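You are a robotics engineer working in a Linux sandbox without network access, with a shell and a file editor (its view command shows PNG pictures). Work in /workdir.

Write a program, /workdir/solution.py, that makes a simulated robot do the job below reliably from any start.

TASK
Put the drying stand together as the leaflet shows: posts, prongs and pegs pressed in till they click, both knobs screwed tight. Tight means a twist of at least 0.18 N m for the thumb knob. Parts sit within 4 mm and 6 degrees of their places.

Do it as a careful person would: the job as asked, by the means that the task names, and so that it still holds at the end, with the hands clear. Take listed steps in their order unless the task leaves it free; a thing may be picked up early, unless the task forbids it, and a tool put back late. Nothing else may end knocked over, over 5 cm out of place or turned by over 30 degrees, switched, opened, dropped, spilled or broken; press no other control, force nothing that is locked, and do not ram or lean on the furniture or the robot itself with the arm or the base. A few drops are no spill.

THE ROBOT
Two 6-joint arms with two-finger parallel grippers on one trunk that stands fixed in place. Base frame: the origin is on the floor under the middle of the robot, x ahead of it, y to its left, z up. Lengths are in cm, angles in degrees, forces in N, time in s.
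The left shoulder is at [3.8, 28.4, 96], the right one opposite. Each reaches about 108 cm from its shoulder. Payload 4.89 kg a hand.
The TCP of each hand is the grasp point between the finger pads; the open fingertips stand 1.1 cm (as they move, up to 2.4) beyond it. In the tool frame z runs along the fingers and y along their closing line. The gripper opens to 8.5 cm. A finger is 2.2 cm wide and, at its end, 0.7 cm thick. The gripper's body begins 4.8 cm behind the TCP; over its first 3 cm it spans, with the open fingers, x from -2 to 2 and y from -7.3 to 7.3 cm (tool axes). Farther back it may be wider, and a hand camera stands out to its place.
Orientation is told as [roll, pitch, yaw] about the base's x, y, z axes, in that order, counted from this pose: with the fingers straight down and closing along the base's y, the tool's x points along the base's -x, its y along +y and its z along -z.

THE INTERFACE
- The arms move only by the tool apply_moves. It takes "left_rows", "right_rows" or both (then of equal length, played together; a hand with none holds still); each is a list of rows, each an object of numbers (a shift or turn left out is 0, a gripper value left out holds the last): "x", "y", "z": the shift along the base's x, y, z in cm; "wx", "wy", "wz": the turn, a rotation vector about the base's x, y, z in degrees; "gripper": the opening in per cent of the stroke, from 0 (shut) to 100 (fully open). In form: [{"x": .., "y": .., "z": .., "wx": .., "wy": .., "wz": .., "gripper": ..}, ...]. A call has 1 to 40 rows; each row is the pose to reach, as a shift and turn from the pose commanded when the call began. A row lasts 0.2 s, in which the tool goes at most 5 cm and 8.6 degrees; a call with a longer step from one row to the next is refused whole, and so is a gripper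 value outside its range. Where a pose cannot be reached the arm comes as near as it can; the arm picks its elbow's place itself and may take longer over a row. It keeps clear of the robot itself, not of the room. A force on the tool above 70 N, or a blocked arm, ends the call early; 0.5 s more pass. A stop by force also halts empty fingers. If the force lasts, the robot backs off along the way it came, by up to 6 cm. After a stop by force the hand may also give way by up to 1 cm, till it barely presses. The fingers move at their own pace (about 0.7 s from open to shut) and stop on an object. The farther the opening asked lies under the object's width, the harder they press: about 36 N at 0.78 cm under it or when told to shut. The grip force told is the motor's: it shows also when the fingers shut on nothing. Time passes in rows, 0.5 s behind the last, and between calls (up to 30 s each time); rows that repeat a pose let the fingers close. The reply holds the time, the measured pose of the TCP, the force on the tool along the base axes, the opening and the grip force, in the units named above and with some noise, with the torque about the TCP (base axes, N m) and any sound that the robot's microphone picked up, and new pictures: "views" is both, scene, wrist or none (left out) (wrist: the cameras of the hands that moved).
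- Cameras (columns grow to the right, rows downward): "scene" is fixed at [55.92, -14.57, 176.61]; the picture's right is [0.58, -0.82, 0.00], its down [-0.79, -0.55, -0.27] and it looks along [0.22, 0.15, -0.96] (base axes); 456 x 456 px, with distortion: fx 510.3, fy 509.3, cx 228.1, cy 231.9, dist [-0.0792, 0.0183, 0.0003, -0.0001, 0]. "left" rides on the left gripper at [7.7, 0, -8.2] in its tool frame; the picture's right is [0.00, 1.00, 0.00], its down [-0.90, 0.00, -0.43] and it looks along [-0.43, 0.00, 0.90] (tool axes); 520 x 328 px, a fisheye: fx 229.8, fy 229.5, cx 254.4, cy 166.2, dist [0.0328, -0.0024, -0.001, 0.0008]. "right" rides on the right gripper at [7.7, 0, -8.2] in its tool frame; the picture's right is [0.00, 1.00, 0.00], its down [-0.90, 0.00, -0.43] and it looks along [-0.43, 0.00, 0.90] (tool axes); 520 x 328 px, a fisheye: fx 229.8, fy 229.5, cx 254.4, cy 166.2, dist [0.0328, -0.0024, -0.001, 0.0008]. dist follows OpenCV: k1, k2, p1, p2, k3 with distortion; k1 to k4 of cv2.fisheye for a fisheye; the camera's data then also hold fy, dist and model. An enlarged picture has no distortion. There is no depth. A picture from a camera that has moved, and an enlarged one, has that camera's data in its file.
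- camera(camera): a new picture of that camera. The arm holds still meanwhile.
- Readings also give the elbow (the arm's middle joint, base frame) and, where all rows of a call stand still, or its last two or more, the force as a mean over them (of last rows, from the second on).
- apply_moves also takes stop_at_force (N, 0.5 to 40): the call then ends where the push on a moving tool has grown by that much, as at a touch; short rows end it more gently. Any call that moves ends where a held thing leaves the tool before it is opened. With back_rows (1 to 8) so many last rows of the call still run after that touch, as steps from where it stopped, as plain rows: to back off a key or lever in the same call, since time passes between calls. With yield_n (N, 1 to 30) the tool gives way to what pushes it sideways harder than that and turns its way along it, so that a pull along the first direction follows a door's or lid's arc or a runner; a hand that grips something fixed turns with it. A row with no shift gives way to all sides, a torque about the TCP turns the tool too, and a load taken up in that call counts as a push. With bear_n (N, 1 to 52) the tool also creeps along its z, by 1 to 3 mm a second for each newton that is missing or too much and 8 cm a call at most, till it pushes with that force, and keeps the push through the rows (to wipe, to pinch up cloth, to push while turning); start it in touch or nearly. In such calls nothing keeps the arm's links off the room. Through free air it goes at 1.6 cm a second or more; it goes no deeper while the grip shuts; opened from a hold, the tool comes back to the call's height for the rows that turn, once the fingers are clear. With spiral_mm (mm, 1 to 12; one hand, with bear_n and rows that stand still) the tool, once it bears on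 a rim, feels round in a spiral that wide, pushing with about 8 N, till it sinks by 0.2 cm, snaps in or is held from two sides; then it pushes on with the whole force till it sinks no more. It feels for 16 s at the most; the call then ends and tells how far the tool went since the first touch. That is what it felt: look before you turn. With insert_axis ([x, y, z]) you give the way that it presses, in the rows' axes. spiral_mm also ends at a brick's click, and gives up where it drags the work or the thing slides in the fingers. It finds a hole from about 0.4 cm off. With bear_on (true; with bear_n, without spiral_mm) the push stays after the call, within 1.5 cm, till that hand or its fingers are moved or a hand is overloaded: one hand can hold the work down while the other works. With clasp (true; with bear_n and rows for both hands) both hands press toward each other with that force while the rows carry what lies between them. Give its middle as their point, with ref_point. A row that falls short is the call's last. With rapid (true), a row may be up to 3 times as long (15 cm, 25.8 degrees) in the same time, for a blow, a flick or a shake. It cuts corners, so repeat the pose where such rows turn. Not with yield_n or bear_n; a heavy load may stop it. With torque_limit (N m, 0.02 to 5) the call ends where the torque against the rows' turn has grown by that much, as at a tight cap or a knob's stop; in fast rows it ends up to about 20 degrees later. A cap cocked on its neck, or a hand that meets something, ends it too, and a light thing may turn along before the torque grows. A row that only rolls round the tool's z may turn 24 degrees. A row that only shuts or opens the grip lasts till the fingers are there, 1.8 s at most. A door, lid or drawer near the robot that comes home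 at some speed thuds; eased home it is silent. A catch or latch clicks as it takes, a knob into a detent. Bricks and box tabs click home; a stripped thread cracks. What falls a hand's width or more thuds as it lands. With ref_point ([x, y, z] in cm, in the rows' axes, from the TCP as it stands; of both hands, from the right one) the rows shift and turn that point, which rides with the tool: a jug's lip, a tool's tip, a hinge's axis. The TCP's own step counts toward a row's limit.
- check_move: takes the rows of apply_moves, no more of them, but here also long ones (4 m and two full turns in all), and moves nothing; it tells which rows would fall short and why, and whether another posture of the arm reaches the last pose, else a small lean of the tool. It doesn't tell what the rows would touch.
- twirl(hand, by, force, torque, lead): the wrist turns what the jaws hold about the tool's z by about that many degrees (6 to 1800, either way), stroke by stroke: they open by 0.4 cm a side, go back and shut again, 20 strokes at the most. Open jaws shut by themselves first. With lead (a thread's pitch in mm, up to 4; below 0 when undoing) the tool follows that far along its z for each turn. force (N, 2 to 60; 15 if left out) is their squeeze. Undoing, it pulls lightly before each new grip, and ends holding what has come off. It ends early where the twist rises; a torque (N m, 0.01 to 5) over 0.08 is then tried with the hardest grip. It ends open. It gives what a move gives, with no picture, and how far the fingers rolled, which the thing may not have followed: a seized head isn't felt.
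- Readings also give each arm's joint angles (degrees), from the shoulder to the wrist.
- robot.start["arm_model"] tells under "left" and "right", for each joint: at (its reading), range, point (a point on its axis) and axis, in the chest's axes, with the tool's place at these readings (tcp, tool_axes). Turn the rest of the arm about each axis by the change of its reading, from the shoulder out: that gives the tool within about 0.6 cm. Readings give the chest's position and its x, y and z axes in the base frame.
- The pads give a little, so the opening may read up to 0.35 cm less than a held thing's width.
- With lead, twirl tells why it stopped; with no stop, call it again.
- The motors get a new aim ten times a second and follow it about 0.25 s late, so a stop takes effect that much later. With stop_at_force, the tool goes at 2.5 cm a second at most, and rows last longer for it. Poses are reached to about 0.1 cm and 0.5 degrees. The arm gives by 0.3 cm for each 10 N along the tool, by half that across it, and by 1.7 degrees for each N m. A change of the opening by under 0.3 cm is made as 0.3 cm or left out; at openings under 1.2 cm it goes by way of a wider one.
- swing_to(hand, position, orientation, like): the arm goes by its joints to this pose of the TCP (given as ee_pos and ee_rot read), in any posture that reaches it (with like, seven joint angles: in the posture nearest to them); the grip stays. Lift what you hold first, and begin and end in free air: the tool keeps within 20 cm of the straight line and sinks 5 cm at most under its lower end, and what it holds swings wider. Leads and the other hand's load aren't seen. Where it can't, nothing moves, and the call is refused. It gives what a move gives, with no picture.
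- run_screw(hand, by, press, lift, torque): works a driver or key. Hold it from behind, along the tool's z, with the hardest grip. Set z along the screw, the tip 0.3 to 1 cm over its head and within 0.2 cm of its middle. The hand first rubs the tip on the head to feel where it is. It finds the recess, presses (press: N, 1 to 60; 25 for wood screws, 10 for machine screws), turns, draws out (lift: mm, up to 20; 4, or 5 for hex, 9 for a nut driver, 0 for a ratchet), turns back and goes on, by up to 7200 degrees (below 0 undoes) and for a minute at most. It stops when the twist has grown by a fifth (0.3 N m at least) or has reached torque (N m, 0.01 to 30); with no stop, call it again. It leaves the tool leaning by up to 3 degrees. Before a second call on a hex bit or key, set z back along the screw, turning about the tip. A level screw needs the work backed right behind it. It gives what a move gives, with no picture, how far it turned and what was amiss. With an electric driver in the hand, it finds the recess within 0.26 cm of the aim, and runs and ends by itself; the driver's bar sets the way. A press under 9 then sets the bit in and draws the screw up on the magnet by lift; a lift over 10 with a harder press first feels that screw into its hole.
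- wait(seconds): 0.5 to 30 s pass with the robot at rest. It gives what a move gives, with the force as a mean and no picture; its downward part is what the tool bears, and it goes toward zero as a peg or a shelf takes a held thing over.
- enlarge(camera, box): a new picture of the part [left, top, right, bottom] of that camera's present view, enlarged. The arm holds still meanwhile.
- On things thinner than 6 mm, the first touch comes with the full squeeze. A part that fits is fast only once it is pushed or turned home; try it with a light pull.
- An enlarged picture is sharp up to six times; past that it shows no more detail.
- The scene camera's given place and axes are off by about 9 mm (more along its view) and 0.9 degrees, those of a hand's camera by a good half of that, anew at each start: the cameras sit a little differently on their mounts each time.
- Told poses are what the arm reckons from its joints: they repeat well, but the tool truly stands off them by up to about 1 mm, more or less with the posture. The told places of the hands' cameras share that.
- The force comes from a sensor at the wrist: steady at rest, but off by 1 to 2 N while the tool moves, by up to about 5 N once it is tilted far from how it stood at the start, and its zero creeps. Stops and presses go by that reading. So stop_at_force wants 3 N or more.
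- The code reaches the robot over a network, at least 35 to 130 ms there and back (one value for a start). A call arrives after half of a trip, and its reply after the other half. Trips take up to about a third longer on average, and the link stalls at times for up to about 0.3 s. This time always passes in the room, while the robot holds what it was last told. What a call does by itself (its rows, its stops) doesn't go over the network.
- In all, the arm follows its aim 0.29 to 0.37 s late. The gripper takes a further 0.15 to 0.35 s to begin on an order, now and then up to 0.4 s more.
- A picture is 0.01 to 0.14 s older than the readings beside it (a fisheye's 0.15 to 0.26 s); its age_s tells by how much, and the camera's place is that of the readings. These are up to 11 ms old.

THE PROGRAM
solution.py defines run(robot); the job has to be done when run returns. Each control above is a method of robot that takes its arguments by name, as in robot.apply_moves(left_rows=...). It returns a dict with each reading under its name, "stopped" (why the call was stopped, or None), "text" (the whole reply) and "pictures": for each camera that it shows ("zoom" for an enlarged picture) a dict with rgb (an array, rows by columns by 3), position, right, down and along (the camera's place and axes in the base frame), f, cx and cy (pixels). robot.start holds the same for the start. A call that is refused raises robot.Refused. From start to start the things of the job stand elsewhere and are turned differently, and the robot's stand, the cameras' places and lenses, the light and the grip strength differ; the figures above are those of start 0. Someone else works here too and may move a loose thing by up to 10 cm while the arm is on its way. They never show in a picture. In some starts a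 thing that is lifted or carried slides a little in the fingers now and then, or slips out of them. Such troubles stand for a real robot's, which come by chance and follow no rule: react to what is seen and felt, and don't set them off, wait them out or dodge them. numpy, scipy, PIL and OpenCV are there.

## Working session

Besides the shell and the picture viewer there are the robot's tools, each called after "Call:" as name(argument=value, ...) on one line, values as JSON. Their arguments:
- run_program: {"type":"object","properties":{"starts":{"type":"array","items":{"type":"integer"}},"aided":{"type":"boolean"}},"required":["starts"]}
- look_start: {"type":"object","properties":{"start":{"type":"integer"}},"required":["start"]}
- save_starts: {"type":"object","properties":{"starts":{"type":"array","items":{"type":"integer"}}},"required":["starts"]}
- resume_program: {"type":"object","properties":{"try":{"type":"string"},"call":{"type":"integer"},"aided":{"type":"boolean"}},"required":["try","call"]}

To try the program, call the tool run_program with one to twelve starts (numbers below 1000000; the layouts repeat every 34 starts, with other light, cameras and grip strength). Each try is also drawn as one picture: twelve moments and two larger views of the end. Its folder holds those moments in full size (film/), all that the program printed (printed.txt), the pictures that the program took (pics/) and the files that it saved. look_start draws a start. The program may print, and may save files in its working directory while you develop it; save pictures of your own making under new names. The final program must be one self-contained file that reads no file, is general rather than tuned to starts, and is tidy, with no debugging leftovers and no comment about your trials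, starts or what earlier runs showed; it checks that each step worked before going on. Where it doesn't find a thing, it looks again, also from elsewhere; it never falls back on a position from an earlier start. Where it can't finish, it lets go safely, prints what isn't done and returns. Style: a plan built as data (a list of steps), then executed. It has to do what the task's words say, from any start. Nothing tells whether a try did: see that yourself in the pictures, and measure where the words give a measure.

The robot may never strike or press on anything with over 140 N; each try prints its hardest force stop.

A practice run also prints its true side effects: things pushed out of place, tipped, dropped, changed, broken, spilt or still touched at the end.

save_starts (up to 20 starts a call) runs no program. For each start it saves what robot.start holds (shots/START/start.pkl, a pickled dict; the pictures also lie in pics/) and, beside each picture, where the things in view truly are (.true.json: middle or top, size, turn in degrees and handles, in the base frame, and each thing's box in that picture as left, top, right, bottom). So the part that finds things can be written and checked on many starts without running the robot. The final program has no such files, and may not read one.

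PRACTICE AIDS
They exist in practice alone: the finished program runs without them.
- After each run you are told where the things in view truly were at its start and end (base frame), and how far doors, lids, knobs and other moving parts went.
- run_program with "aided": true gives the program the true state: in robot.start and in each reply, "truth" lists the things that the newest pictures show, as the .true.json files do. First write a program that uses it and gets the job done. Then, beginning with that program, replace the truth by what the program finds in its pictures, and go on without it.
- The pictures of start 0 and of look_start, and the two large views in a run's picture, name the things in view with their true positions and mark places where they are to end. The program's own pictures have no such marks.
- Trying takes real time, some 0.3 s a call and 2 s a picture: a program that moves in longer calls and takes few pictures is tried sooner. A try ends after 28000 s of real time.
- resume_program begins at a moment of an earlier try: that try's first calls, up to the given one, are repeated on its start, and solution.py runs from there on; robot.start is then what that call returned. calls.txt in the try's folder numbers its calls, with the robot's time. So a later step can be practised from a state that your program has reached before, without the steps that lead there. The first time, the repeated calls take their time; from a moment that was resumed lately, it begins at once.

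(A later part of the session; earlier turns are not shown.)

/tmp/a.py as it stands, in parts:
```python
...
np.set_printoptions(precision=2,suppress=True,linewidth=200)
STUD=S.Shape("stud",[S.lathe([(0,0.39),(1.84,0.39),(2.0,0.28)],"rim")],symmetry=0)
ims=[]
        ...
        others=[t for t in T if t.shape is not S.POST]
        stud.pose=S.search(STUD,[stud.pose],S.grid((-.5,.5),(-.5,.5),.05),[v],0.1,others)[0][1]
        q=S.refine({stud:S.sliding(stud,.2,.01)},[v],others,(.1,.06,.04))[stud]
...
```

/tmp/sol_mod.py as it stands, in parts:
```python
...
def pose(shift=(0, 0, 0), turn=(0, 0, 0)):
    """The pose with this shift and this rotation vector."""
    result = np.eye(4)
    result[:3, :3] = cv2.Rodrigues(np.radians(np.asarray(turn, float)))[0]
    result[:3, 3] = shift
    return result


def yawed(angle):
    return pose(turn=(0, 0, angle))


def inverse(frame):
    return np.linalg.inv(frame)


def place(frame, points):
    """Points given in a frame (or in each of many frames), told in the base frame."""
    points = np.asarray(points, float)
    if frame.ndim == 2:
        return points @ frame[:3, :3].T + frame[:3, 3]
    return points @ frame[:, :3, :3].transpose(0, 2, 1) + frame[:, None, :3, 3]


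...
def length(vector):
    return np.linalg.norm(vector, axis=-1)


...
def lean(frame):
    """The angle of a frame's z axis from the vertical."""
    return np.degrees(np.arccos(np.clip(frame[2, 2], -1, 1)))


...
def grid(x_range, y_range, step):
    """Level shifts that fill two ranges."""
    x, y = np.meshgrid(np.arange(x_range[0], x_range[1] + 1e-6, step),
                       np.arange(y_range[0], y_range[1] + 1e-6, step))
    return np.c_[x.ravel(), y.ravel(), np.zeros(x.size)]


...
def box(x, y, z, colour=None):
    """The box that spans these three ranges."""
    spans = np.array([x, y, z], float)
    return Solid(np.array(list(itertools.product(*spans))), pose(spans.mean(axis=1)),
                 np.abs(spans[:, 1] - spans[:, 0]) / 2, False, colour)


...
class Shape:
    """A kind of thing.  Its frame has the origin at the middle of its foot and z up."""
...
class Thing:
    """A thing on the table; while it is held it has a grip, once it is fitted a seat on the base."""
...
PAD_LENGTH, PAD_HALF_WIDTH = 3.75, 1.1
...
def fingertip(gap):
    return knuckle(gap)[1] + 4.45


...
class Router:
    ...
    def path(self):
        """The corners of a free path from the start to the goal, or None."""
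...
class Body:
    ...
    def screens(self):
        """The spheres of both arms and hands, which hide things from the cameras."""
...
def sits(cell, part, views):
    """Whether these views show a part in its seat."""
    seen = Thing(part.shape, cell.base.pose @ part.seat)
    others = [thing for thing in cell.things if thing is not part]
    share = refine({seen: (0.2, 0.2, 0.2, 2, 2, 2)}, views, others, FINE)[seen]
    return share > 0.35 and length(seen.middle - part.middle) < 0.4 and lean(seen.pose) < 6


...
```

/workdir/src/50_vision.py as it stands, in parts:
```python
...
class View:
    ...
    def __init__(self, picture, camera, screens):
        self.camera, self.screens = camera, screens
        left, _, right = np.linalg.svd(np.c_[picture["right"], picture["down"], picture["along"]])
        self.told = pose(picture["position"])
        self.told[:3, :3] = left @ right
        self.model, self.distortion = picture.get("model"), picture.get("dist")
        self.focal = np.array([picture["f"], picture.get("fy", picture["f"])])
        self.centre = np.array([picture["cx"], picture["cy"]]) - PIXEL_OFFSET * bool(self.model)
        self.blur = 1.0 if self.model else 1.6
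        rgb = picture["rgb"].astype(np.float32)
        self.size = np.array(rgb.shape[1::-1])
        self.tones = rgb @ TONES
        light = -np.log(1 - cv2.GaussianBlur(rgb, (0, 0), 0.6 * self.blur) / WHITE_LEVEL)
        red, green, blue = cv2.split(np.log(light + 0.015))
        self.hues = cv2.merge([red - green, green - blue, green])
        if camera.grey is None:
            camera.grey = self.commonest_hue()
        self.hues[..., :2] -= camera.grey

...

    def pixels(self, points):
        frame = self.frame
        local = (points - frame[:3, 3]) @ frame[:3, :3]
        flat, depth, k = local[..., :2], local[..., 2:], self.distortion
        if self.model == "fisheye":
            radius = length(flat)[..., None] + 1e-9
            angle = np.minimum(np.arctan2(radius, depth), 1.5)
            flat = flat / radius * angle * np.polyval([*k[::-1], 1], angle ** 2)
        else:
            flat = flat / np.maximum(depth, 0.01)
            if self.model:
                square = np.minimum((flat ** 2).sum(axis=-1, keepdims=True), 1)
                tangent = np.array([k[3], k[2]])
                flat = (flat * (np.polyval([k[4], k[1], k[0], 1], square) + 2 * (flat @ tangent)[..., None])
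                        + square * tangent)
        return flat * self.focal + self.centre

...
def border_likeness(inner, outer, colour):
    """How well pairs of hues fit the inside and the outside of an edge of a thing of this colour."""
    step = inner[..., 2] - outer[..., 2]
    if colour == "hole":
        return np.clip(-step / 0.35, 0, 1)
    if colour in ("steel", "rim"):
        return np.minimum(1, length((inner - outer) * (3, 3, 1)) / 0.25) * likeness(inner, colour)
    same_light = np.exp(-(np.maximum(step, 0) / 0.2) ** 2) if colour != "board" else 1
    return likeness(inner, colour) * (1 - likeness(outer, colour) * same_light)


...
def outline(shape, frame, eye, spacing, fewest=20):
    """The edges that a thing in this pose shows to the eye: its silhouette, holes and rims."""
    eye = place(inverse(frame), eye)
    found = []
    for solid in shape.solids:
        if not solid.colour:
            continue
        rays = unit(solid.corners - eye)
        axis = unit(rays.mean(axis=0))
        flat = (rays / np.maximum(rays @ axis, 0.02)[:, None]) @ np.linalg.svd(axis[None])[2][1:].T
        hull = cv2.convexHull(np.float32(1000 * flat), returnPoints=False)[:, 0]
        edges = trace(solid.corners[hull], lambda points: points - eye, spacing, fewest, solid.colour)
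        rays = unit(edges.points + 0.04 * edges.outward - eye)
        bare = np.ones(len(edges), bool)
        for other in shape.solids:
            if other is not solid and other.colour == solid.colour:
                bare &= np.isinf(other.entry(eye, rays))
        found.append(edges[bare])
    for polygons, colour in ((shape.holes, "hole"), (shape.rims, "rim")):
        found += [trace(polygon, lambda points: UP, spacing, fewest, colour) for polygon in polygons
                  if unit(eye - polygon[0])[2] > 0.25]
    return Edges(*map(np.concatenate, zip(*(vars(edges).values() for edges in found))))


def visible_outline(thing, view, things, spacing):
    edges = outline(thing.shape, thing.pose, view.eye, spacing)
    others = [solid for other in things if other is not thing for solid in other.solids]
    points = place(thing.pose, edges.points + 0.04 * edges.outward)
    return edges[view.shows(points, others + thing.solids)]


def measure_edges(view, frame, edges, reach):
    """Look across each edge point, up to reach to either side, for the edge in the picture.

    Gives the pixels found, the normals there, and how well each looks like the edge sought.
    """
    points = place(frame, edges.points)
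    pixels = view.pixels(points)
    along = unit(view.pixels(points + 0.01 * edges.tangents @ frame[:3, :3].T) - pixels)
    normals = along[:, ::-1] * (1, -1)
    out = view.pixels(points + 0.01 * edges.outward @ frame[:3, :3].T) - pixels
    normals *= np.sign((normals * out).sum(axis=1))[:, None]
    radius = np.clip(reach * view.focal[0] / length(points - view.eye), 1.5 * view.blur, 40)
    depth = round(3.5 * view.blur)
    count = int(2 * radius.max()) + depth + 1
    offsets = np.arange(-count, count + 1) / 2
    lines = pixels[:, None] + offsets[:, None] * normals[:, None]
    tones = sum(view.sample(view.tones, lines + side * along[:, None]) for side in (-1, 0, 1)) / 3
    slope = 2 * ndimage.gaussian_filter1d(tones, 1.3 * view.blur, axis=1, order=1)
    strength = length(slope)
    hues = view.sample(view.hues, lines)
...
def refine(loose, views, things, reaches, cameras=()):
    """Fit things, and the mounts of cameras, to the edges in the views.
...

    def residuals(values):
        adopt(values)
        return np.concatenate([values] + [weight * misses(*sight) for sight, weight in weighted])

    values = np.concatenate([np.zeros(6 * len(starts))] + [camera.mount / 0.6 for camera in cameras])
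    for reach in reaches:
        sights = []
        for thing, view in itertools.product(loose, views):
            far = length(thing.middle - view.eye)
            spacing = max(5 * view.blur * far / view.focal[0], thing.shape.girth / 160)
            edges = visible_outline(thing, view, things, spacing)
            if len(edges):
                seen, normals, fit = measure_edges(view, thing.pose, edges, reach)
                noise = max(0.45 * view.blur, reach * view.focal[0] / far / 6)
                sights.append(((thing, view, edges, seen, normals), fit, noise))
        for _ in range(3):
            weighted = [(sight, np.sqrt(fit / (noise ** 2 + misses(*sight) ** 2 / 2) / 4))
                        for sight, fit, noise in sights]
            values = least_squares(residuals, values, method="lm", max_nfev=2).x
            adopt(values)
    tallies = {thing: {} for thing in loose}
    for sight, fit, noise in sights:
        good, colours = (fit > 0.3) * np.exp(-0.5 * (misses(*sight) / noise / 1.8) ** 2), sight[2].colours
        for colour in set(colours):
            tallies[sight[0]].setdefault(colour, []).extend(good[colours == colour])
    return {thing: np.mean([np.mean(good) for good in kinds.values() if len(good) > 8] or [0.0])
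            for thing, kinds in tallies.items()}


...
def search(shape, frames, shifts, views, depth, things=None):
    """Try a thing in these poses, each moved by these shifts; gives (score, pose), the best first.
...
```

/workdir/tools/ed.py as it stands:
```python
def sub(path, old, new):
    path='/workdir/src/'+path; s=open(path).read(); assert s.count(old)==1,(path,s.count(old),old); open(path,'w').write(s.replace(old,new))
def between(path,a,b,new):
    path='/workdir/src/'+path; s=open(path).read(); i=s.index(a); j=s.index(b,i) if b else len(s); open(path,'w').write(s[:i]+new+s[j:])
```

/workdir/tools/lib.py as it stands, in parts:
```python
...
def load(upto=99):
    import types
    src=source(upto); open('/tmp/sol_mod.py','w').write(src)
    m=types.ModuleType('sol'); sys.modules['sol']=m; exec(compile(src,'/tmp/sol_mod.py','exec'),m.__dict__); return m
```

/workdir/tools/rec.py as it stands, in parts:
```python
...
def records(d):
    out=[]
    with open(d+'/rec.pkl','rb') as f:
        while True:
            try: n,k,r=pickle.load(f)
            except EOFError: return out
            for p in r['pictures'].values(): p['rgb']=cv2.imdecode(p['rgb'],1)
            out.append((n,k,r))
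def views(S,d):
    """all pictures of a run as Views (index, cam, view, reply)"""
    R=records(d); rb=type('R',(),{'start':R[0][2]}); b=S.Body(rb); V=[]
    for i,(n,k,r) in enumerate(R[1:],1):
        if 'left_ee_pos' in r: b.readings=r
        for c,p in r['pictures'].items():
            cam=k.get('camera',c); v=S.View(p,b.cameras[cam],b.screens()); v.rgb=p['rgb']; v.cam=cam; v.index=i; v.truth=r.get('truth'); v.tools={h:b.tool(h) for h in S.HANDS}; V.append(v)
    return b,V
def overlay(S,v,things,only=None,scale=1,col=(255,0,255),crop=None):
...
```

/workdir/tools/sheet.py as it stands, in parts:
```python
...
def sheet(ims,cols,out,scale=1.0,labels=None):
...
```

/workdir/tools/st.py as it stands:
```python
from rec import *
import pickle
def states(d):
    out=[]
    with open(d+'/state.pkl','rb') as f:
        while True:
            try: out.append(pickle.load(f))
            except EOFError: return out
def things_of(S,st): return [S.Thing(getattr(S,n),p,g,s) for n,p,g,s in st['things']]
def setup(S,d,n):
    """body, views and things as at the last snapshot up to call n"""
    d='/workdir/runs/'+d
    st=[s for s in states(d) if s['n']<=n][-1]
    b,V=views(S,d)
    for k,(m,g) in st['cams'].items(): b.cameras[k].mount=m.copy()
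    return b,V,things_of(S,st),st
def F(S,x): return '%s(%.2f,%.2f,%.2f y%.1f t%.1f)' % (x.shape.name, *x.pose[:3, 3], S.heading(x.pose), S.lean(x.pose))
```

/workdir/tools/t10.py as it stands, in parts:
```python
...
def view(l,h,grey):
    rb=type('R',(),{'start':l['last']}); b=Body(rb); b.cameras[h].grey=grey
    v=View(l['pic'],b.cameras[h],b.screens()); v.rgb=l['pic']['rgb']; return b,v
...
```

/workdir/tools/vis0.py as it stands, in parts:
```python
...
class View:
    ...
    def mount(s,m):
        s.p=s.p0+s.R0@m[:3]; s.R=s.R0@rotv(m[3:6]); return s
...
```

View /workdir/pics/a.png

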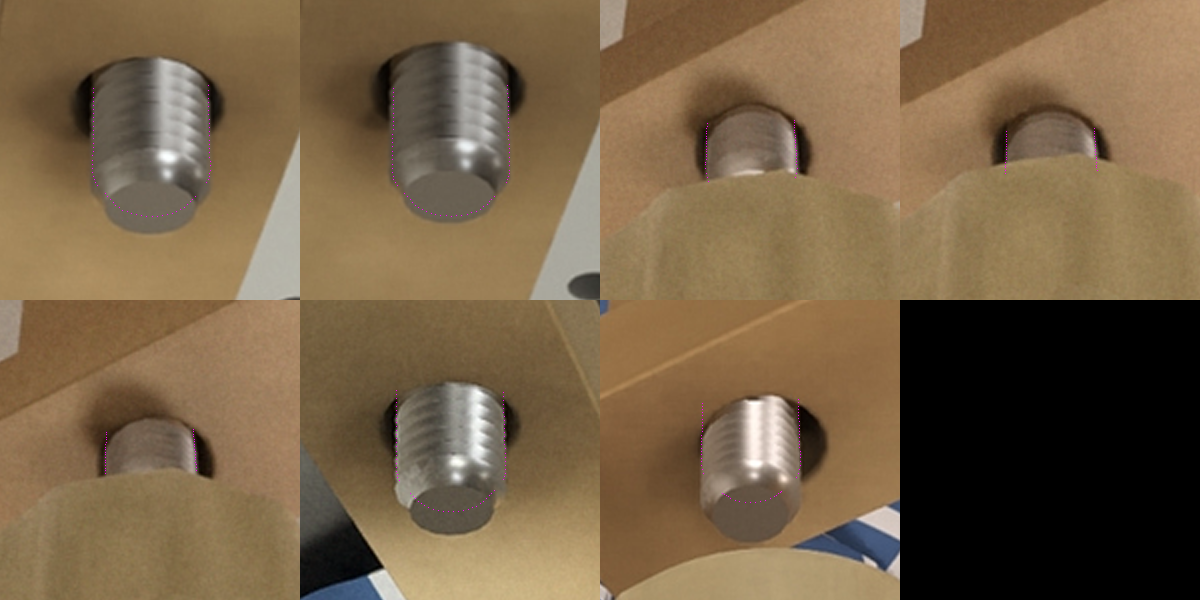

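```bash
cd /workdir; sed -i 's/(2.0,0.28)\],"rim")/(2.0,0.28)],"steel")/; s/S.grid((-.5,.5),(-.5,.5),.05)/S.grid((-.7,.7),(-.7,.7),.04)/; s/,\[v\],0.1,others/,[v],0.05,others/' /tmp/a.py; sed -i "s/'dz'/'moved',stud.pose[:2,3]-p0[:2],'mount',v.camera.mount,'dz'/" /tmp/a.py; python /tmp/a.py
```

```text
018_start13 166 q0.77 err by base [-0.07  0.51] by stud [-0.06  0.21] moved [-0.02  0.3 ] mount [-0.17 -0.29  0.14 -0.12 -0.29  0.15] dz -0.18 dir [-0.09  0.87]
018_start13 181 q0.80 err by base [0.   0.58] by stud [0.01 0.29] moved [-0.    0.29] mount [-0.17 -0.29  0.14 -0.12 -0.29  0.15] dz -0.13 dir [-0.09  0.86]
018_start0 146 q0.79 err by base [-0.29  0.16] by stud [-0.37  0.24] moved [ 0.08 -0.08] mount [-0.18 -0.1   0.43  0.35 -0.18 -0.26] dz -0.08 dir [-0.86  0.52]
017_start0 257 q0.59 err by base [-0.38  0.25] by stud [-0.7   0.28] moved [ 0.32 -0.03] mount [-0.18 -0.08  0.43  0.37 -0.18 -0.22] dz -0.09 dir [-0.86  0.51]
017_start0 281 q0.90 err by base [-0.41  0.04] by stud [-0.36  0.09] moved [-0.05 -0.05] mount [-0.18 -0.08  0.43  0.37 -0.18 -0.22] dz -0.14 dir [-0.86  0.51]
018_start8 144 q0.87 err by base [-0.05  0.01] by stud [-0.04 -0.25] moved [-0.01  0.26] mount [-0.16  0.45 -0.89  0.48 -0.36  0.41] dz 0.12 dir [0.3 0.8]
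018_start2 140 q0.86 err by base [0.23 0.2 ] by stud [ 0.16 -0.05] moved [0.08 0.25] mount [-0.04 -0.1  -0.27  0.36  0.01  0.08] dz -0.05 dir [0.38 0.9 ]
```

View /workdir/pics/a.png

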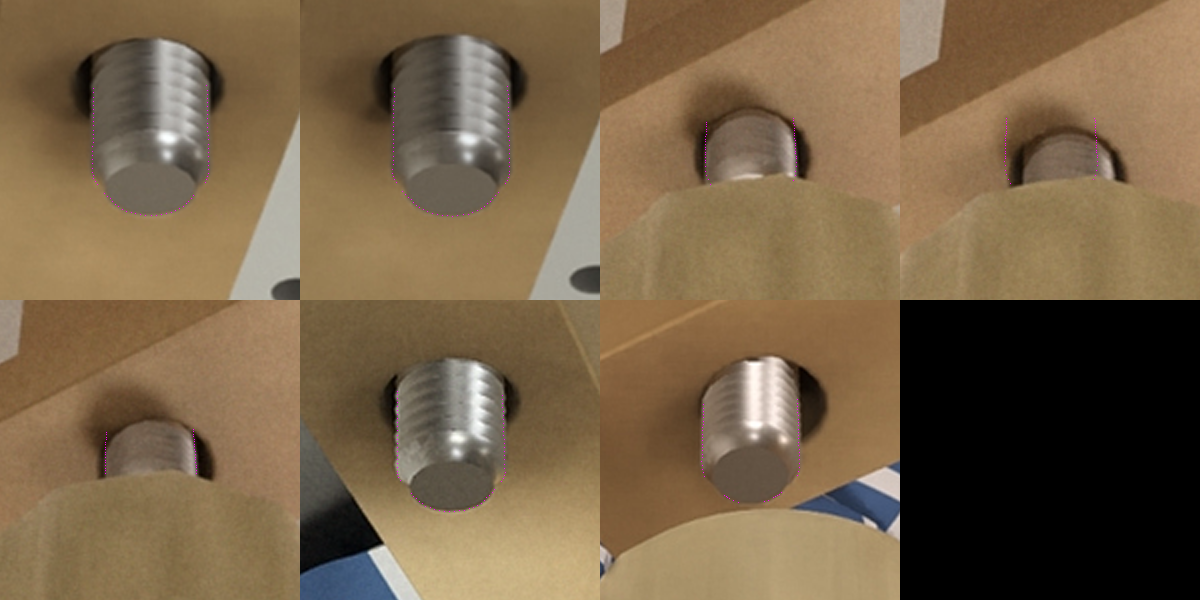

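```bash
cd /workdir; cat tools/t8.py | head -30; cat > /tmp/a.py <<'EOF'
import sys; sys.path.insert(0,'/workdir/tools')
from st import *
S=load()
np.set_printoptions(precision=2,suppress=True,linewidth=200)
def pads(gap):
    tip=S.fingertip(gap)
    return S.Shape('pads',[S.box((-1.1,1.1),(s*gap/2,s*(gap/2+0.75)),(tip-3.75,tip),'hole') for s in (1,-1)])
ims=[]
for d in ('018_start0','018_start2','018_start8','018_start13'):
    b,V,T,st=setup(S,d,100)
    R=records('/workdir/runs/'+d)
    for h in ('left','right'):
        v=[v for v in V if v.cam==h][1]; gap=R[v.index][2].get(h+'_finger_gap',3.1); v.screens=v.screens[:0]
        t=S.Thing(pads(gap),v.tools[h]); 
        ims.append(overlay(S,v,[t],scale=4,crop=400))
sheet(ims,4,'/workdir/pics/a.png')
EOF
python /tmp/a.py
```

```text
from t4 import *
S=load(75); globals().update({k:v for k,v in S.__dict__.items() if k[:2]!="__"})
import t4; t4.__dict__.update({k:v for k,v in S.__dict__.items() if k[:2]!="__"}); t4.S=S; t4.sh={'base':BASE,'rail':RAIL,'holder':HOLDER,'post':POST,'knob':KNOB,'prong':PRONG,'peg':PEG}
if __name__=='__main__':
  ims=[]
  for s in (1,2,4,6,8,10,13,15,17,22):
    b,V=views(S,f'/workdir/runs/015_start{s}'); W=truth_things(V[0].truth); v=V[0]; found=[]
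    def rep(shape,res,t0):
        tr=[t for t in W if t.shape is shape]
        print(' ',shape.name,' | '.join('%.2f d%.1f y%d'%(sc,min([length(t.middle-o.middle) for o in tr] or [t.pose[0,3]]),(heading(t.pose)-(heading(tr[0].pose) if tr else 0)+90)%180-90) for sc,t in res),'%.1fs'%(time.time()-t0),end=';')
    print('\n',s,end='')
    t0=time.time(); r=hunt(LEAFLET,[pose(TABLE*UP,(0,0,y)) for y in range(-130,-49,3)],v,[],.8,LEAFLET_AREA); rep(LEAFLET,r[:1],t0); found.append(r[0][1])
    for shape in (BASE,BOARD):
        t0=time.time(); r=hunt(shape,[resting(shape,TABLE,y) for y in range(-180,0,4)],v,found[:1],.8); rep(shape,r[:2],t0); found.append(r[0][1])
    ims.append(overlay(S,v,found))
  sheet(ims,4,'/workdir/pics/sheet.png')
```

View /workdir/pics/a.png

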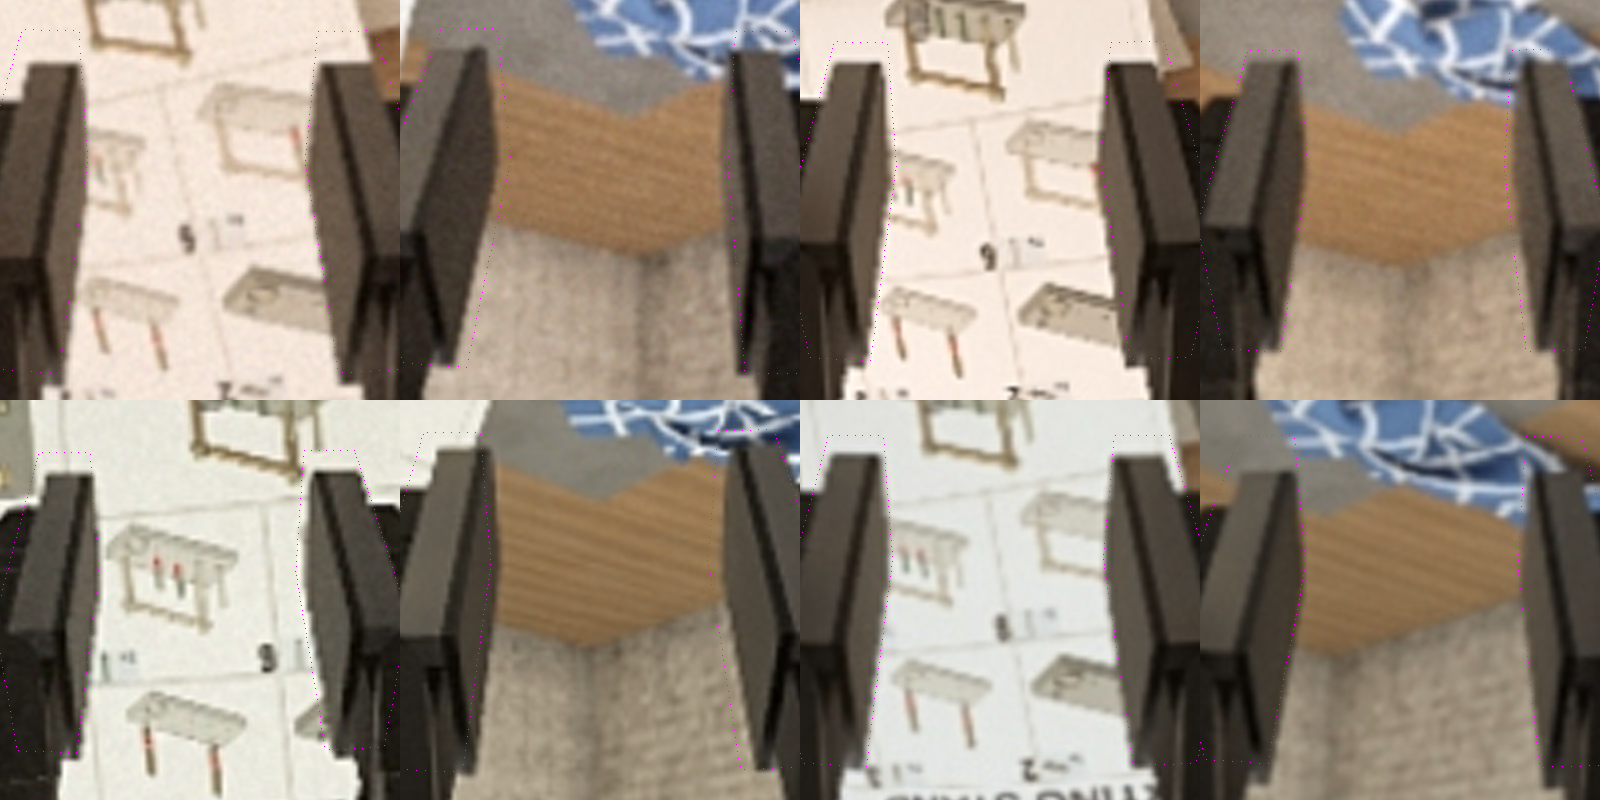

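```bash
cd /workdir; cat > /tmp/e.py <<'EOF'
import sys; sys.path.insert(0,'/workdir/tools')
from ed import *
V='50_vision.py'
sub(V,"""        self.camera, self.screens = camera, screens
""","""        self.camera, self.screens, self.marks = camera, screens, []
""")
sub(V,'''def measure_edges(''','''def pad_marks(tool, gap, eye):
    """The finger pads and their free edges, which show a hand's camera where it sits."""
    tip = fingertip(gap)
    pads = Shape("pads", [box((-PAD_HALF_WIDTH, PAD_HALF_WIDTH), (side, side + np.copysign(0.7, side)),
                              (tip - PAD_LENGTH, tip), "dark") for side in (gap / 2, -gap / 2)])
    edges = outline(pads, tool, eye, 0.1)
    across, behind = np.abs(edges.points[:, 1]) - gap / 2, tip - edges.points[:, 2]
    return Thing(pads, tool), edges[(behind < 0.4) | (across < 0.01) & (behind < 1.5)]


def measure_edges(''')
between(V,"        for thing, view in itertools.product(loose, views):","        for _ in range(3):",'''        for view in views:
            subjects = [(thing, visible_outline(thing, view, things)) for thing in loose]
            for thing, edges in subjects + view.marks:
                if len(edges):
                    seen, normals, fit = measure_edges(view, thing.pose, edges, reach)
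                    noise = max(0.45 * view.blur, reach * view.scale(thing.middle) / 6)
                    sights.append(((thing, view, edges, seen, normals), fit, noise))
''')
sub(V,"""def visible_outline(thing, view, things, spacing):
""","""def visible_outline(thing, view, things, spacing=None):
    spacing = spacing or max(5 * view.blur / view.scale(thing.middle), thing.shape.girth / 160)
""")
sub(V,"""    def pixels(self, points):
""",'''    def scale(self, points):
        """How many pixels a centimetre takes at these points."""
        return self.focal[0] / length(points - self.eye)

    def pixels(self, points):
''')
sub(V,"np.clip(reach * view.focal[0] / length(points - view.eye), 1.5","np.clip(reach * view.scale(points), 1.5")
sub(V,"""            tallies[sight[0]].setdefault(""","""            tallies.get(sight[0], {}).setdefault(""")
sub(V,'if colour == "hole":','if colour == "dark":')
sub(V,'(shape.holes, "hole")','(shape.holes, "dark")')
EOF
python /tmp/e.py; cat > /tmp/a.py <<'EOF'
import sys; sys.path.insert(0,'/workdir/tools')
from st import *
import glob
from multiprocessing import Pool
S=load()
np.set_printoptions(precision=2,suppress=True,linewidth=200)
def job(d):
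    b,V=views(S,d); R=records(d); out=[]
    tb=[o for o in R[0][2]['truth'] if 'base' in o['name']][0]
    for h in S.HANDS:
        vs=[v for v in V if v.cam==h][:4]; cam=b.cameras[h]
        gap=[r[h+'_finger_gap'] for n,k,r in R[:vs[0].index] if h+'_finger_gap' in r][-1]
        base=S.Thing(S.BASE,S.pose((*tb['centre'][:2],74),(0,0,tb['yaw'])))
        fr=[base.pose@S.yawed(f) for f in (0,180)]
        base.pose=S.search(S.BASE,fr,S.grid((-1,1),(-1,1),.5),vs,.8)[0][1]
        S.refine({base:(1,1,.03,.05,.05,2)},vs,[],(1.5,1,.6,.3,.2,.12),[cam]); m0=cam.mount.copy()
        for v in vs: v.marks=[S.pad_marks(v.tools[h],gap,v.eye)]
        q=S.refine({base:(.2,.2,.03,.05,.05,1)},vs,[],(.7,.4,.2,.12),[cam])[base]; m1=cam.mount.copy()
        v=vs[0]; t,e=v.marks[0]; seen,nr,fit=S.measure_edges(v,t.pose,e,.15); miss=((v.pixels(S.place(t.pose,e.points))-seen)*nr).sum(1)
        out.append((d[-11:],h,gap,m0,m1,q,np.median(np.abs(miss)),fit.mean(),base.pose[:3,3]-(*tb['centre'][:2],74)))
    return out
with Pool(8) as p: res=sum(p.map(job,sorted(glob.glob('/workdir/runs/01[568]_*'))),[])
for r in res: print(r[0],r[1][0],r[2],r[3],r[4],'q%.2f m%.2f f%.2f'%r[5:8],r[8])
for k in (3,4,8): a=np.array([r[k] for r in res]); print(a.mean(0),a.std(0))
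EOF
nproc; time python /tmp/a.py
```

```text
2
/015_start1 l 8.51 [ 0.11  0.14  0.34  0.29  0.19 -0.23] [-0.02  0.13  0.41  0.32  0.43 -0.15] q0.96 m1.04 f0.78 [ 0.03  0.04 -0.05]
/015_start1 r 8.51 [ 0.56  0.12 -0.21  0.49 -0.1   0.22] [ 0.31  0.01 -0.18  0.34  0.25  0.38] q0.93 m0.70 f0.86 [-0.    0.04 -0.  ]
015_start10 l 8.53 [ 0.06 -0.31  0.37 -0.23  0.86 -0.53] [-0.07 -0.46  0.41 -0.45  1.08 -0.42] q0.93 m0.63 f0.81 [ 0.05 -0.03 -0.1 ]
015_start10 r 8.53 [ 0.11  0.9   0.86  0.14 -0.25 -0.45] [ 0.19  0.7   0.88 -0.13 -0.33 -0.52] q0.94 m0.50 f0.29 [ 0.19 -0.03 -0.11]
015_start13 l 8.53 [-0.14 -0.28  0.14 -0.08 -0.28 -0.04] [-0.14 -0.34  0.21 -0.13 -0.3   0.  ] q0.97 m0.16 f0.78 [-0.06 -0.04 -0.11]
015_start13 r 8.53 [ 0.37  0.13  0.05 -0.22 -0.83 -0.24] [ 0.25 -0.02  0.13 -0.4  -0.66 -0.13] q0.93 m0.32 f0.74 [-0.15 -0.   -0.13]
015_start15 l 8.52 [-0.16 -0.07  0.13  0.38  0.26 -0.2 ] [-0.14 -0.22  0.16  0.15  0.21 -0.18] q0.96 m1.49 f0.79 [ 0.15 -0.03 -0.05]
015_start15 r 8.52 [ 0.06  0.03 -0.35  0.01 -0.62  0.28] [ 0.22 -0.02 -0.33 -0.04 -0.83  0.15] q0.94 m1.03 f0.69 [ 0.08 -0.12 -0.04]
015_start17 l 8.51 [-0.29 -0.46  0.45 -0.14 -0.03  0.45] [-0.27 -0.55  0.49 -0.27 -0.07  0.41] q0.95 m0.80 f0.82 [ 0.16  0.04 -0.01]
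015_start17 r 8.51 [ 0.57  0.28 -0.85  0.11  0.   -0.04] [ 0.64  0.14 -0.79 -0.06 -0.06 -0.11] q0.94 m1.65 f0.73 [ 0.18  0.03 -0.1 ]
/015_start2 l 8.51 [-0.07 -0.23 -0.25  0.15  0.17 -0.08] [ 0.   -0.22 -0.16  0.23  0.02 -0.04] q0.96 m0.53 f0.74 [-0.1  -0.1  -0.14]
/015_start2 r 8.51 [ 0.17 -0.   -0.74 -0.11 -0.06  0.09] [ 0.19 -0.05 -0.73 -0.18 -0.1   0.06] q0.94 m0.95 f0.72 [-0.26 -0.11 -0.04]
015_start22 l 8.53 [-0.19  0.37  0.37 -0.03  0.24 -0.08] [-0.21  0.26  0.42 -0.19  0.28 -0.06] q0.97 m0.76 f0.79 [ 0.05  0.04 -0.09]
015_start22 r 8.53 [ 0.6   0.38 -0.96  0.05  0.08 -0.11] [ 0.82  0.25 -0.92 -0.17 -0.29 -0.23] q0.91 m0.31 f0.79 [ 0.04 -0.08 -0.01]
/015_start4 l 8.53 [-0.03 -0.19 -1.25  0.05 -0.09  0.18] [-0.14 -0.21 -1.18  0.08  0.09  0.26] q0.96 m0.43 f0.96 [ 0.03  0.07 -0.13]
/015_start4 r 8.53 [ 0.68  0.41 -0.78 -0.35  0.28  0.21] [ 0.52  0.17 -0.77 -0.71  0.48  0.24] q0.89 m1.39 f0.79 [ 0.05  0.08 -0.06]
/015_start6 l 8.5 [ 0.16  0.14 -0.13 -0.24  0.46 -1.03] [ 0.03  0.05 -0.01 -0.32  0.67 -0.93] q0.93 m0.65 f0.84 [ 0.01 -0.01 -0.12]
/015_start6 r 8.5 [ 0.31 -0.18 -0.39 -0.29 -0.18  0.16] [ 0.34 -0.35 -0.34 -0.52 -0.23  0.18] q0.96 m0.23 f0.31 [ 0.09  0.04 -0.1 ]
/015_start8 l 8.53 [-0.22  0.43 -0.87  0.52 -0.3   0.26] [-0.29  0.33 -0.82  0.4  -0.21  0.37] q0.97 m0.69 f0.82 [-0.06 -0.01 -0.17]
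/015_start8 r 8.53 [-0.18  0.12  0.53 -0.   -0.44  0.42] [-0.34  0.07  0.57 -0.06 -0.26  0.54] q0.93 m0.80 f0.85 [-0.    0.05 -0.1 ]
016_start35 l 8.53 [ 0.02 -0.31  0.22  0.33 -0.31 -0.41] [ 0.04 -0.33  0.27  0.33 -0.34 -0.41] q0.97 m0.23 f0.76 [-0.02 -0.11 -0.06]
016_start35 r 8.53 [-0.01 -0.09  0.01  0.18  0.01 -0.03] [ 0.03 -0.2   0.06  0.06 -0.04 -0.04] q0.96 m1.13 f0.77 [-0.15 -0.05 -0.06]
016_start38 l 8.51 [-0.02 -0.34 -0.54 -0.16  0.35 -0.37] [-0.01 -0.38 -0.45 -0.15  0.35 -0.43] q0.94 m0.10 f0.77 [ 0.01 -0.06 -0.13]
016_start38 r 8.51 [ 0.34  0.04 -0.15 -0.34  0.04  0.07] [ 0.26 -0.05 -0.13 -0.47  0.13  0.08] q0.95 m0.94 f0.76 [-0.1  -0.06 -0.04]
016_start42 l 8.51 [-0.36 -0.25 -0.29  0.18  0.49  0.75] [-0.33 -0.36 -0.24  0.03  0.43  0.77] q0.96 m1.15 f0.79 [ 0.09 -0.09 -0.06]
016_start42 r 8.51 [-0.14  0.04 -0.36  0.47  0.56  0.2 ] [ 0.04 -0.08 -0.27  0.35  0.36  0.09] q0.90 m0.26 f0.66 [ 0.08 -0.17 -0.05]
016_start44 l 8.52 [ 0.28 -0.03 -0.23 -0.32  0.58  0.8 ] [ 0.28 -0.19 -0.18 -0.53  0.57  0.82] q0.95 m1.31 f0.79 [ 0.05 -0.03 -0.14]
016_start44 r 8.52 [ 0.56 -0.21 -0.36 -0.32 -0.14  0.06] [ 0.75 -0.29 -0.28 -0.39 -0.38 -0.08] q0.95 m1.26 f0.62 [ 0.07 -0.12 -0.16]
016_start47 l 8.51 [ 0.53 -0.44  0.43 -0.29 -0.35 -0.07] [ 0.48 -0.45  0.49 -0.27 -0.21 -0.18] q0.92 m0.97 f0.98 [-0.03  0.05 -0.07]
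016_start47 r 8.51 [-0.74  0.19 -0.22  0.16  0.28 -0.66] [-0.66  0.07 -0.12  0.04  0.16 -0.65] q0.93 m2.04 f0.55 [ 0.11 -0.04 -0.11]
016_start51 l 8.53 [-0.61  0.51 -1.51  0.44  0.52  0.29] [-0.59  0.54 -1.43  0.55  0.45  0.42] q0.96 m0.24 f0.78 [ 0.03 -0.01 -0.13]
016_start51 r 8.53 [ 0.04  0.33 -0.91 -0.22  0.52  0.29] [ 0.14  0.15 -0.84 -0.44  0.43  0.16] q0.94 m0.23 f0.82 [ 0.03 -0.09 -0.13]
/018_start0 l 3.08 [-0.21 -0.12  0.41  0.34 -0.15 -0.15] [-0.21 -0.65  0.44 -0.45 -0.17 -0.11] q0.92 m1.44 f0.90 [ 0.05 -0.1  -0.09]
/018_start0 r 3.12 [ 0.77  0.24  0.42 -0.69 -0.24 -0.31] [ 0.99  0.13  0.48 -0.79 -0.49 -0.47] q0.93 m0.49 f0.30 [ 0.12 -0.09 -0.1 ]
018_start13 l 3.08 [-0.17 -0.19  0.17 -0.   -0.27 -0.02] [-0.15 -0.6   0.21 -0.6  -0.3   0.  ] q0.94 m0.41 f0.93 [-0.04 -0.06 -0.11]
018_start13 r 3.12 [ 0.39  0.13 -0.01 -0.27 -0.83 -0.17] [ 0.22 -0.03  0.07 -0.45 -0.62 -0.04] q0.92 m0.70 f0.74 [-0.15 -0.01 -0.05]
/018_start2 l 3.08 [-0.04 -0.23 -0.26  0.14  0.08 -0.  ] [ 0.02 -0.51 -0.22 -0.28 -0.   -0.01] q0.94 m0.74 f0.89 [-0.09 -0.09 -0.13]
/018_start2 r 3.12 [ 0.17 -0.07 -0.77 -0.25 -0.1   0.19] [ 0.07 -0.22 -0.7  -0.43  0.03  0.23] q0.92 m0.41 f0.37 [-0.24 -0.17 -0.03]
/018_start8 l 3.13 [-0.14  0.41 -0.88  0.43 -0.4   0.31] [-0.27  0.14 -0.82  0.08 -0.2   0.43] q0.96 m0.43 f0.90 [-0.06  0.02 -0.15]
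/018_start8 r 3.1 [-0.15  0.15  0.43 -0.06 -0.5   0.46] [-0.33 -0.02  0.48 -0.28 -0.29  0.57] q0.94 m0.44 f0.92 [-0.03  0.04 -0.  ]
[ 0.07  0.04 -0.2   0.01 -0.01  0.01] [0.34 0.29 0.54 0.28 0.38 0.36]
[ 0.07 -0.09 -0.14 -0.15  0.    0.02] [0.36 0.3  0.54 0.32 0.39 0.37]
[ 0.01 -0.03 -0.09] [0.1  0.06 0.05]
real	0m18.631s
user	0m32.224s
sys	0m3.418s
```

```bash
cd /workdir; cat > /tmp/a.py <<'EOF'
import sys; sys.path.insert(0,'/workdir/tools')
from st import *
S=load()
np.set_printoptions(precision=2,suppress=True,linewidth=200)
ims=[]
for d,ns in (('015_start13',None),('018_start13',100)):
    if ns: b,V,T,st=setup(S,d,ns)
    else: b,V=views(S,'/workdir/runs/'+d)
    b.cameras['left'].mount=np.array([-0.14,-0.34,0.21,-0.13,-0.3,0.]); b.cameras['right'].mount=np.array([0.25,-0.02,0.13,-0.4,-0.66,-0.13])
    R=records('/workdir/runs/'+d)
    for v in V[:30]:
        if v.cam=='scene' or not v.model: continue
        h=v.cam; gap=[r[h+'_finger_gap'] for n,k,r in R[:v.index] if h+'_finger_gap' in r][-1]
        t,e=S.pad_marks(v.tools[h],gap,v.eye); e=e[np.abs(e.tangents[:,1])>.9]; e=e[e.points[:,0]>1]
        seen,nr,fit=S.measure_edges(v,t.pose,e,.6); miss=((v.pixels(S.place(t.pose,e.points))-seen)*nr).sum(1)
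        print(d,v.index,h,gap,'tilt %.0f'%S.lean(v.tools[h]@S.TOOL_DOWN),'tip miss',np.median(miss[e.points[:,1]>0]).round(1),np.median(miss[e.points[:,1]<0]).round(1),fit.mean().round(2), (S.inverse(v.tools[h])@v.told)[:3,3],(S.inverse(v.tools[h])@v.told)[:3,2])
        if not ns and v.index>22: break
EOF
python /tmp/a.py
```

```text
015_start13 7 left 8.53 tilt 0 tip miss 4.5 3.9 1.0 [ 7.73  0.   -8.17] [-0.43  0.    0.9 ]
015_start13 9 left 8.53 tilt 28 tip miss 4.1 1.4 1.0 [ 7.7   0.06 -8.18] [-0.43 -0.    0.9 ]
015_start13 11 left 8.53 tilt 15 tip miss 4.3 4.1 0.95 [ 7.68  0.03 -8.17] [-0.43 -0.    0.9 ]
015_start13 13 left 8.53 tilt 0 tip miss 5.0 4.1 0.72 [ 7.65  0.03 -8.2 ] [-0.43 -0.    0.9 ]
015_start13 16 right 8.53 tilt 0 tip miss 4.6 4.1 0.92 [ 7.72  0.14 -8.18] [-0.43 -0.    0.9 ]
015_start13 18 right 8.53 tilt 28 tip miss 4.8 4.5 1.0 [ 7.59  0.07 -8.07] [-0.43 -0.    0.9 ]
015_start13 20 right 8.53 tilt 15 tip miss 5.7 5.4 0.77 [ 7.59  0.1  -8.17] [-0.43 -0.    0.9 ]
015_start13 22 right 8.53 tilt 0 tip miss 5.8 5.5 0.65 [ 7.56 -0.08 -8.15] [-0.43 -0.    0.9 ]
015_start13 24 right 8.53 tilt 10 tip miss 6.0 5.5 1.0 [ 7.6   0.12 -8.18] [-0.43 -0.    0.9 ]
018_start13 7 left 3.08 tilt 0 tip miss 3.7 3.1 1.0 [ 7.74  0.03 -8.15] [-0.43  0.    0.9 ]
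018_start13 9 left 3.08 tilt 28 tip miss 3.9 3.6 1.0 [ 7.72  0.06 -8.17] [-0.43 -0.    0.9 ]
018_start13 11 left 3.08 tilt 15 tip miss 3.6 2.5 0.57 [ 7.7   0.08 -8.11] [-0.43 -0.    0.9 ]
018_start13 13 left 3.08 tilt 0 tip miss 3.1 4.8 0.74 [ 7.67  0.05 -8.14] [-0.43 -0.    0.9 ]
018_start13 16 right 3.12 tilt 0 tip miss 4.1 3.7 0.99 [ 7.72  0.14 -8.16] [-0.43 -0.    0.9 ]
018_start13 18 right 3.12 tilt 28 tip miss 2.1 5.3 1.0 [ 7.58  0.09 -8.1 ] [-0.43 -0.    0.9 ]
018_start13 20 right 3.12 tilt 15 tip miss 5.5 4.6 0.81 [ 7.58  0.1  -8.18] [-0.43 -0.    0.9 ]
018_start13 22 right 3.12 tilt 0 tip miss -1.0 5.4 0.67 [ 7.57 -0.09 -8.16] [-0.43  0.    0.9 ]
018_start13 24 right 3.12 tilt 20 tip miss 5.3 5.4 1.0 [ 7.56  0.05 -8.12] [-0.43 -0.    0.9 ]
018_start13 26 right 3.12 tilt 20 tip miss 3.4 3.4 0.99 [ 7.76  0.15 -8.15] [-0.43 -0.    0.9 ]
018_start13 28 right 3.12 tilt 22 tip miss 4.9 5.2 0.73 [ 7.58  0.04 -8.1 ] [-0.43 -0.    0.9 ]
018_start13 30 right 3.12 tilt 15 tip miss -3.8 -6.4 0.61 [ 7.65  0.12 -8.18] [-0.43 -0.    0.9 ]
018_start13 32 right 3.12 tilt 22 tip miss 3.3 3.3 1.0 [ 7.78  0.13 -8.17] [-0.43 -0.    0.9 ]
018_start13 34 right 3.12 tilt 22 tip miss 1.7 5.3 1.0 [ 7.55  0.02 -8.09] [-0.43 -0.    0.9 ]
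018_start13 36 right 3.12 tilt 15 tip miss 5.1 5.3 0.74 [ 7.61  0.11 -8.17] [-0.43 -0.    0.9 ]
018_start13 38 right 3.12 tilt 22 tip miss 3.6 3.8 1.0 [ 7.75  0.16 -8.16] [-0.43 -0.    0.9 ]
018_start13 40 right 3.12 tilt 22 tip miss 4.5 4.3 1.0 [ 7.59  0.06 -8.1 ] [-0.43 -0.    0.9 ]
018_start13 42 right 3.12 tilt 15 tip miss 5.5 -3.2 0.72 [ 7.61  0.14 -8.16] [-0.43 -0.    0.9 ]
018_start13 44 right 3.12 tilt 22 tip miss 3.2 3.3 1.0 [ 7.78  0.11 -8.15] [-0.43 -0.    0.9 ]
018_start13 46 right 3.12 tilt 22 tip miss 4.5 -9.8 0.84 [ 7.59  0.04 -8.08] [-0.43 -0.    0.9 ]
018_start13 48 right 3.12 tilt 15 tip miss -0.1 5.3 0.5 [ 7.6   0.09 -8.18] [-0.43 -0.    0.9 ]
018_start13 50 right 3.12 tilt 22 tip miss 3.9 4.1 1.0 [ 7.76  0.11 -8.19] [-0.43 -0.    0.9 ]
018_start13 54 left 3.08 tilt 22 tip miss 4.1 3.9 1.0 [ 7.71  0.   -8.17] [-0.43 -0.    0.9 ]
018_start13 59 left 1.81 tilt 22 tip miss 3.6 3.5 0.92 [ 7.74  0.01 -8.18] [-0.43 -0.    0.9 ]
018_start13 61 left 1.81 tilt 22 tip miss 3.8 4.2 0.98 [ 7.7   0.05 -8.18] [-0.43 -0.    0.9 ]
018_start13 75 left 3.08 tilt 22 tip miss -2.7 2.5 1.0 [ 7.68  0.06 -8.15] [-0.43 -0.    0.9 ]
018_start13 78 left 3.08 tilt 22 tip miss 3.7 3.7 1.0 [ 7.67  0.06 -8.15] [-0.43 -0.    0.9 ]
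018_start13 83 left 1.81 tilt 22 tip miss 4.3 4.5 0.94 [ 7.66  0.07 -8.17] [-0.43 -0.    0.9 ]
```

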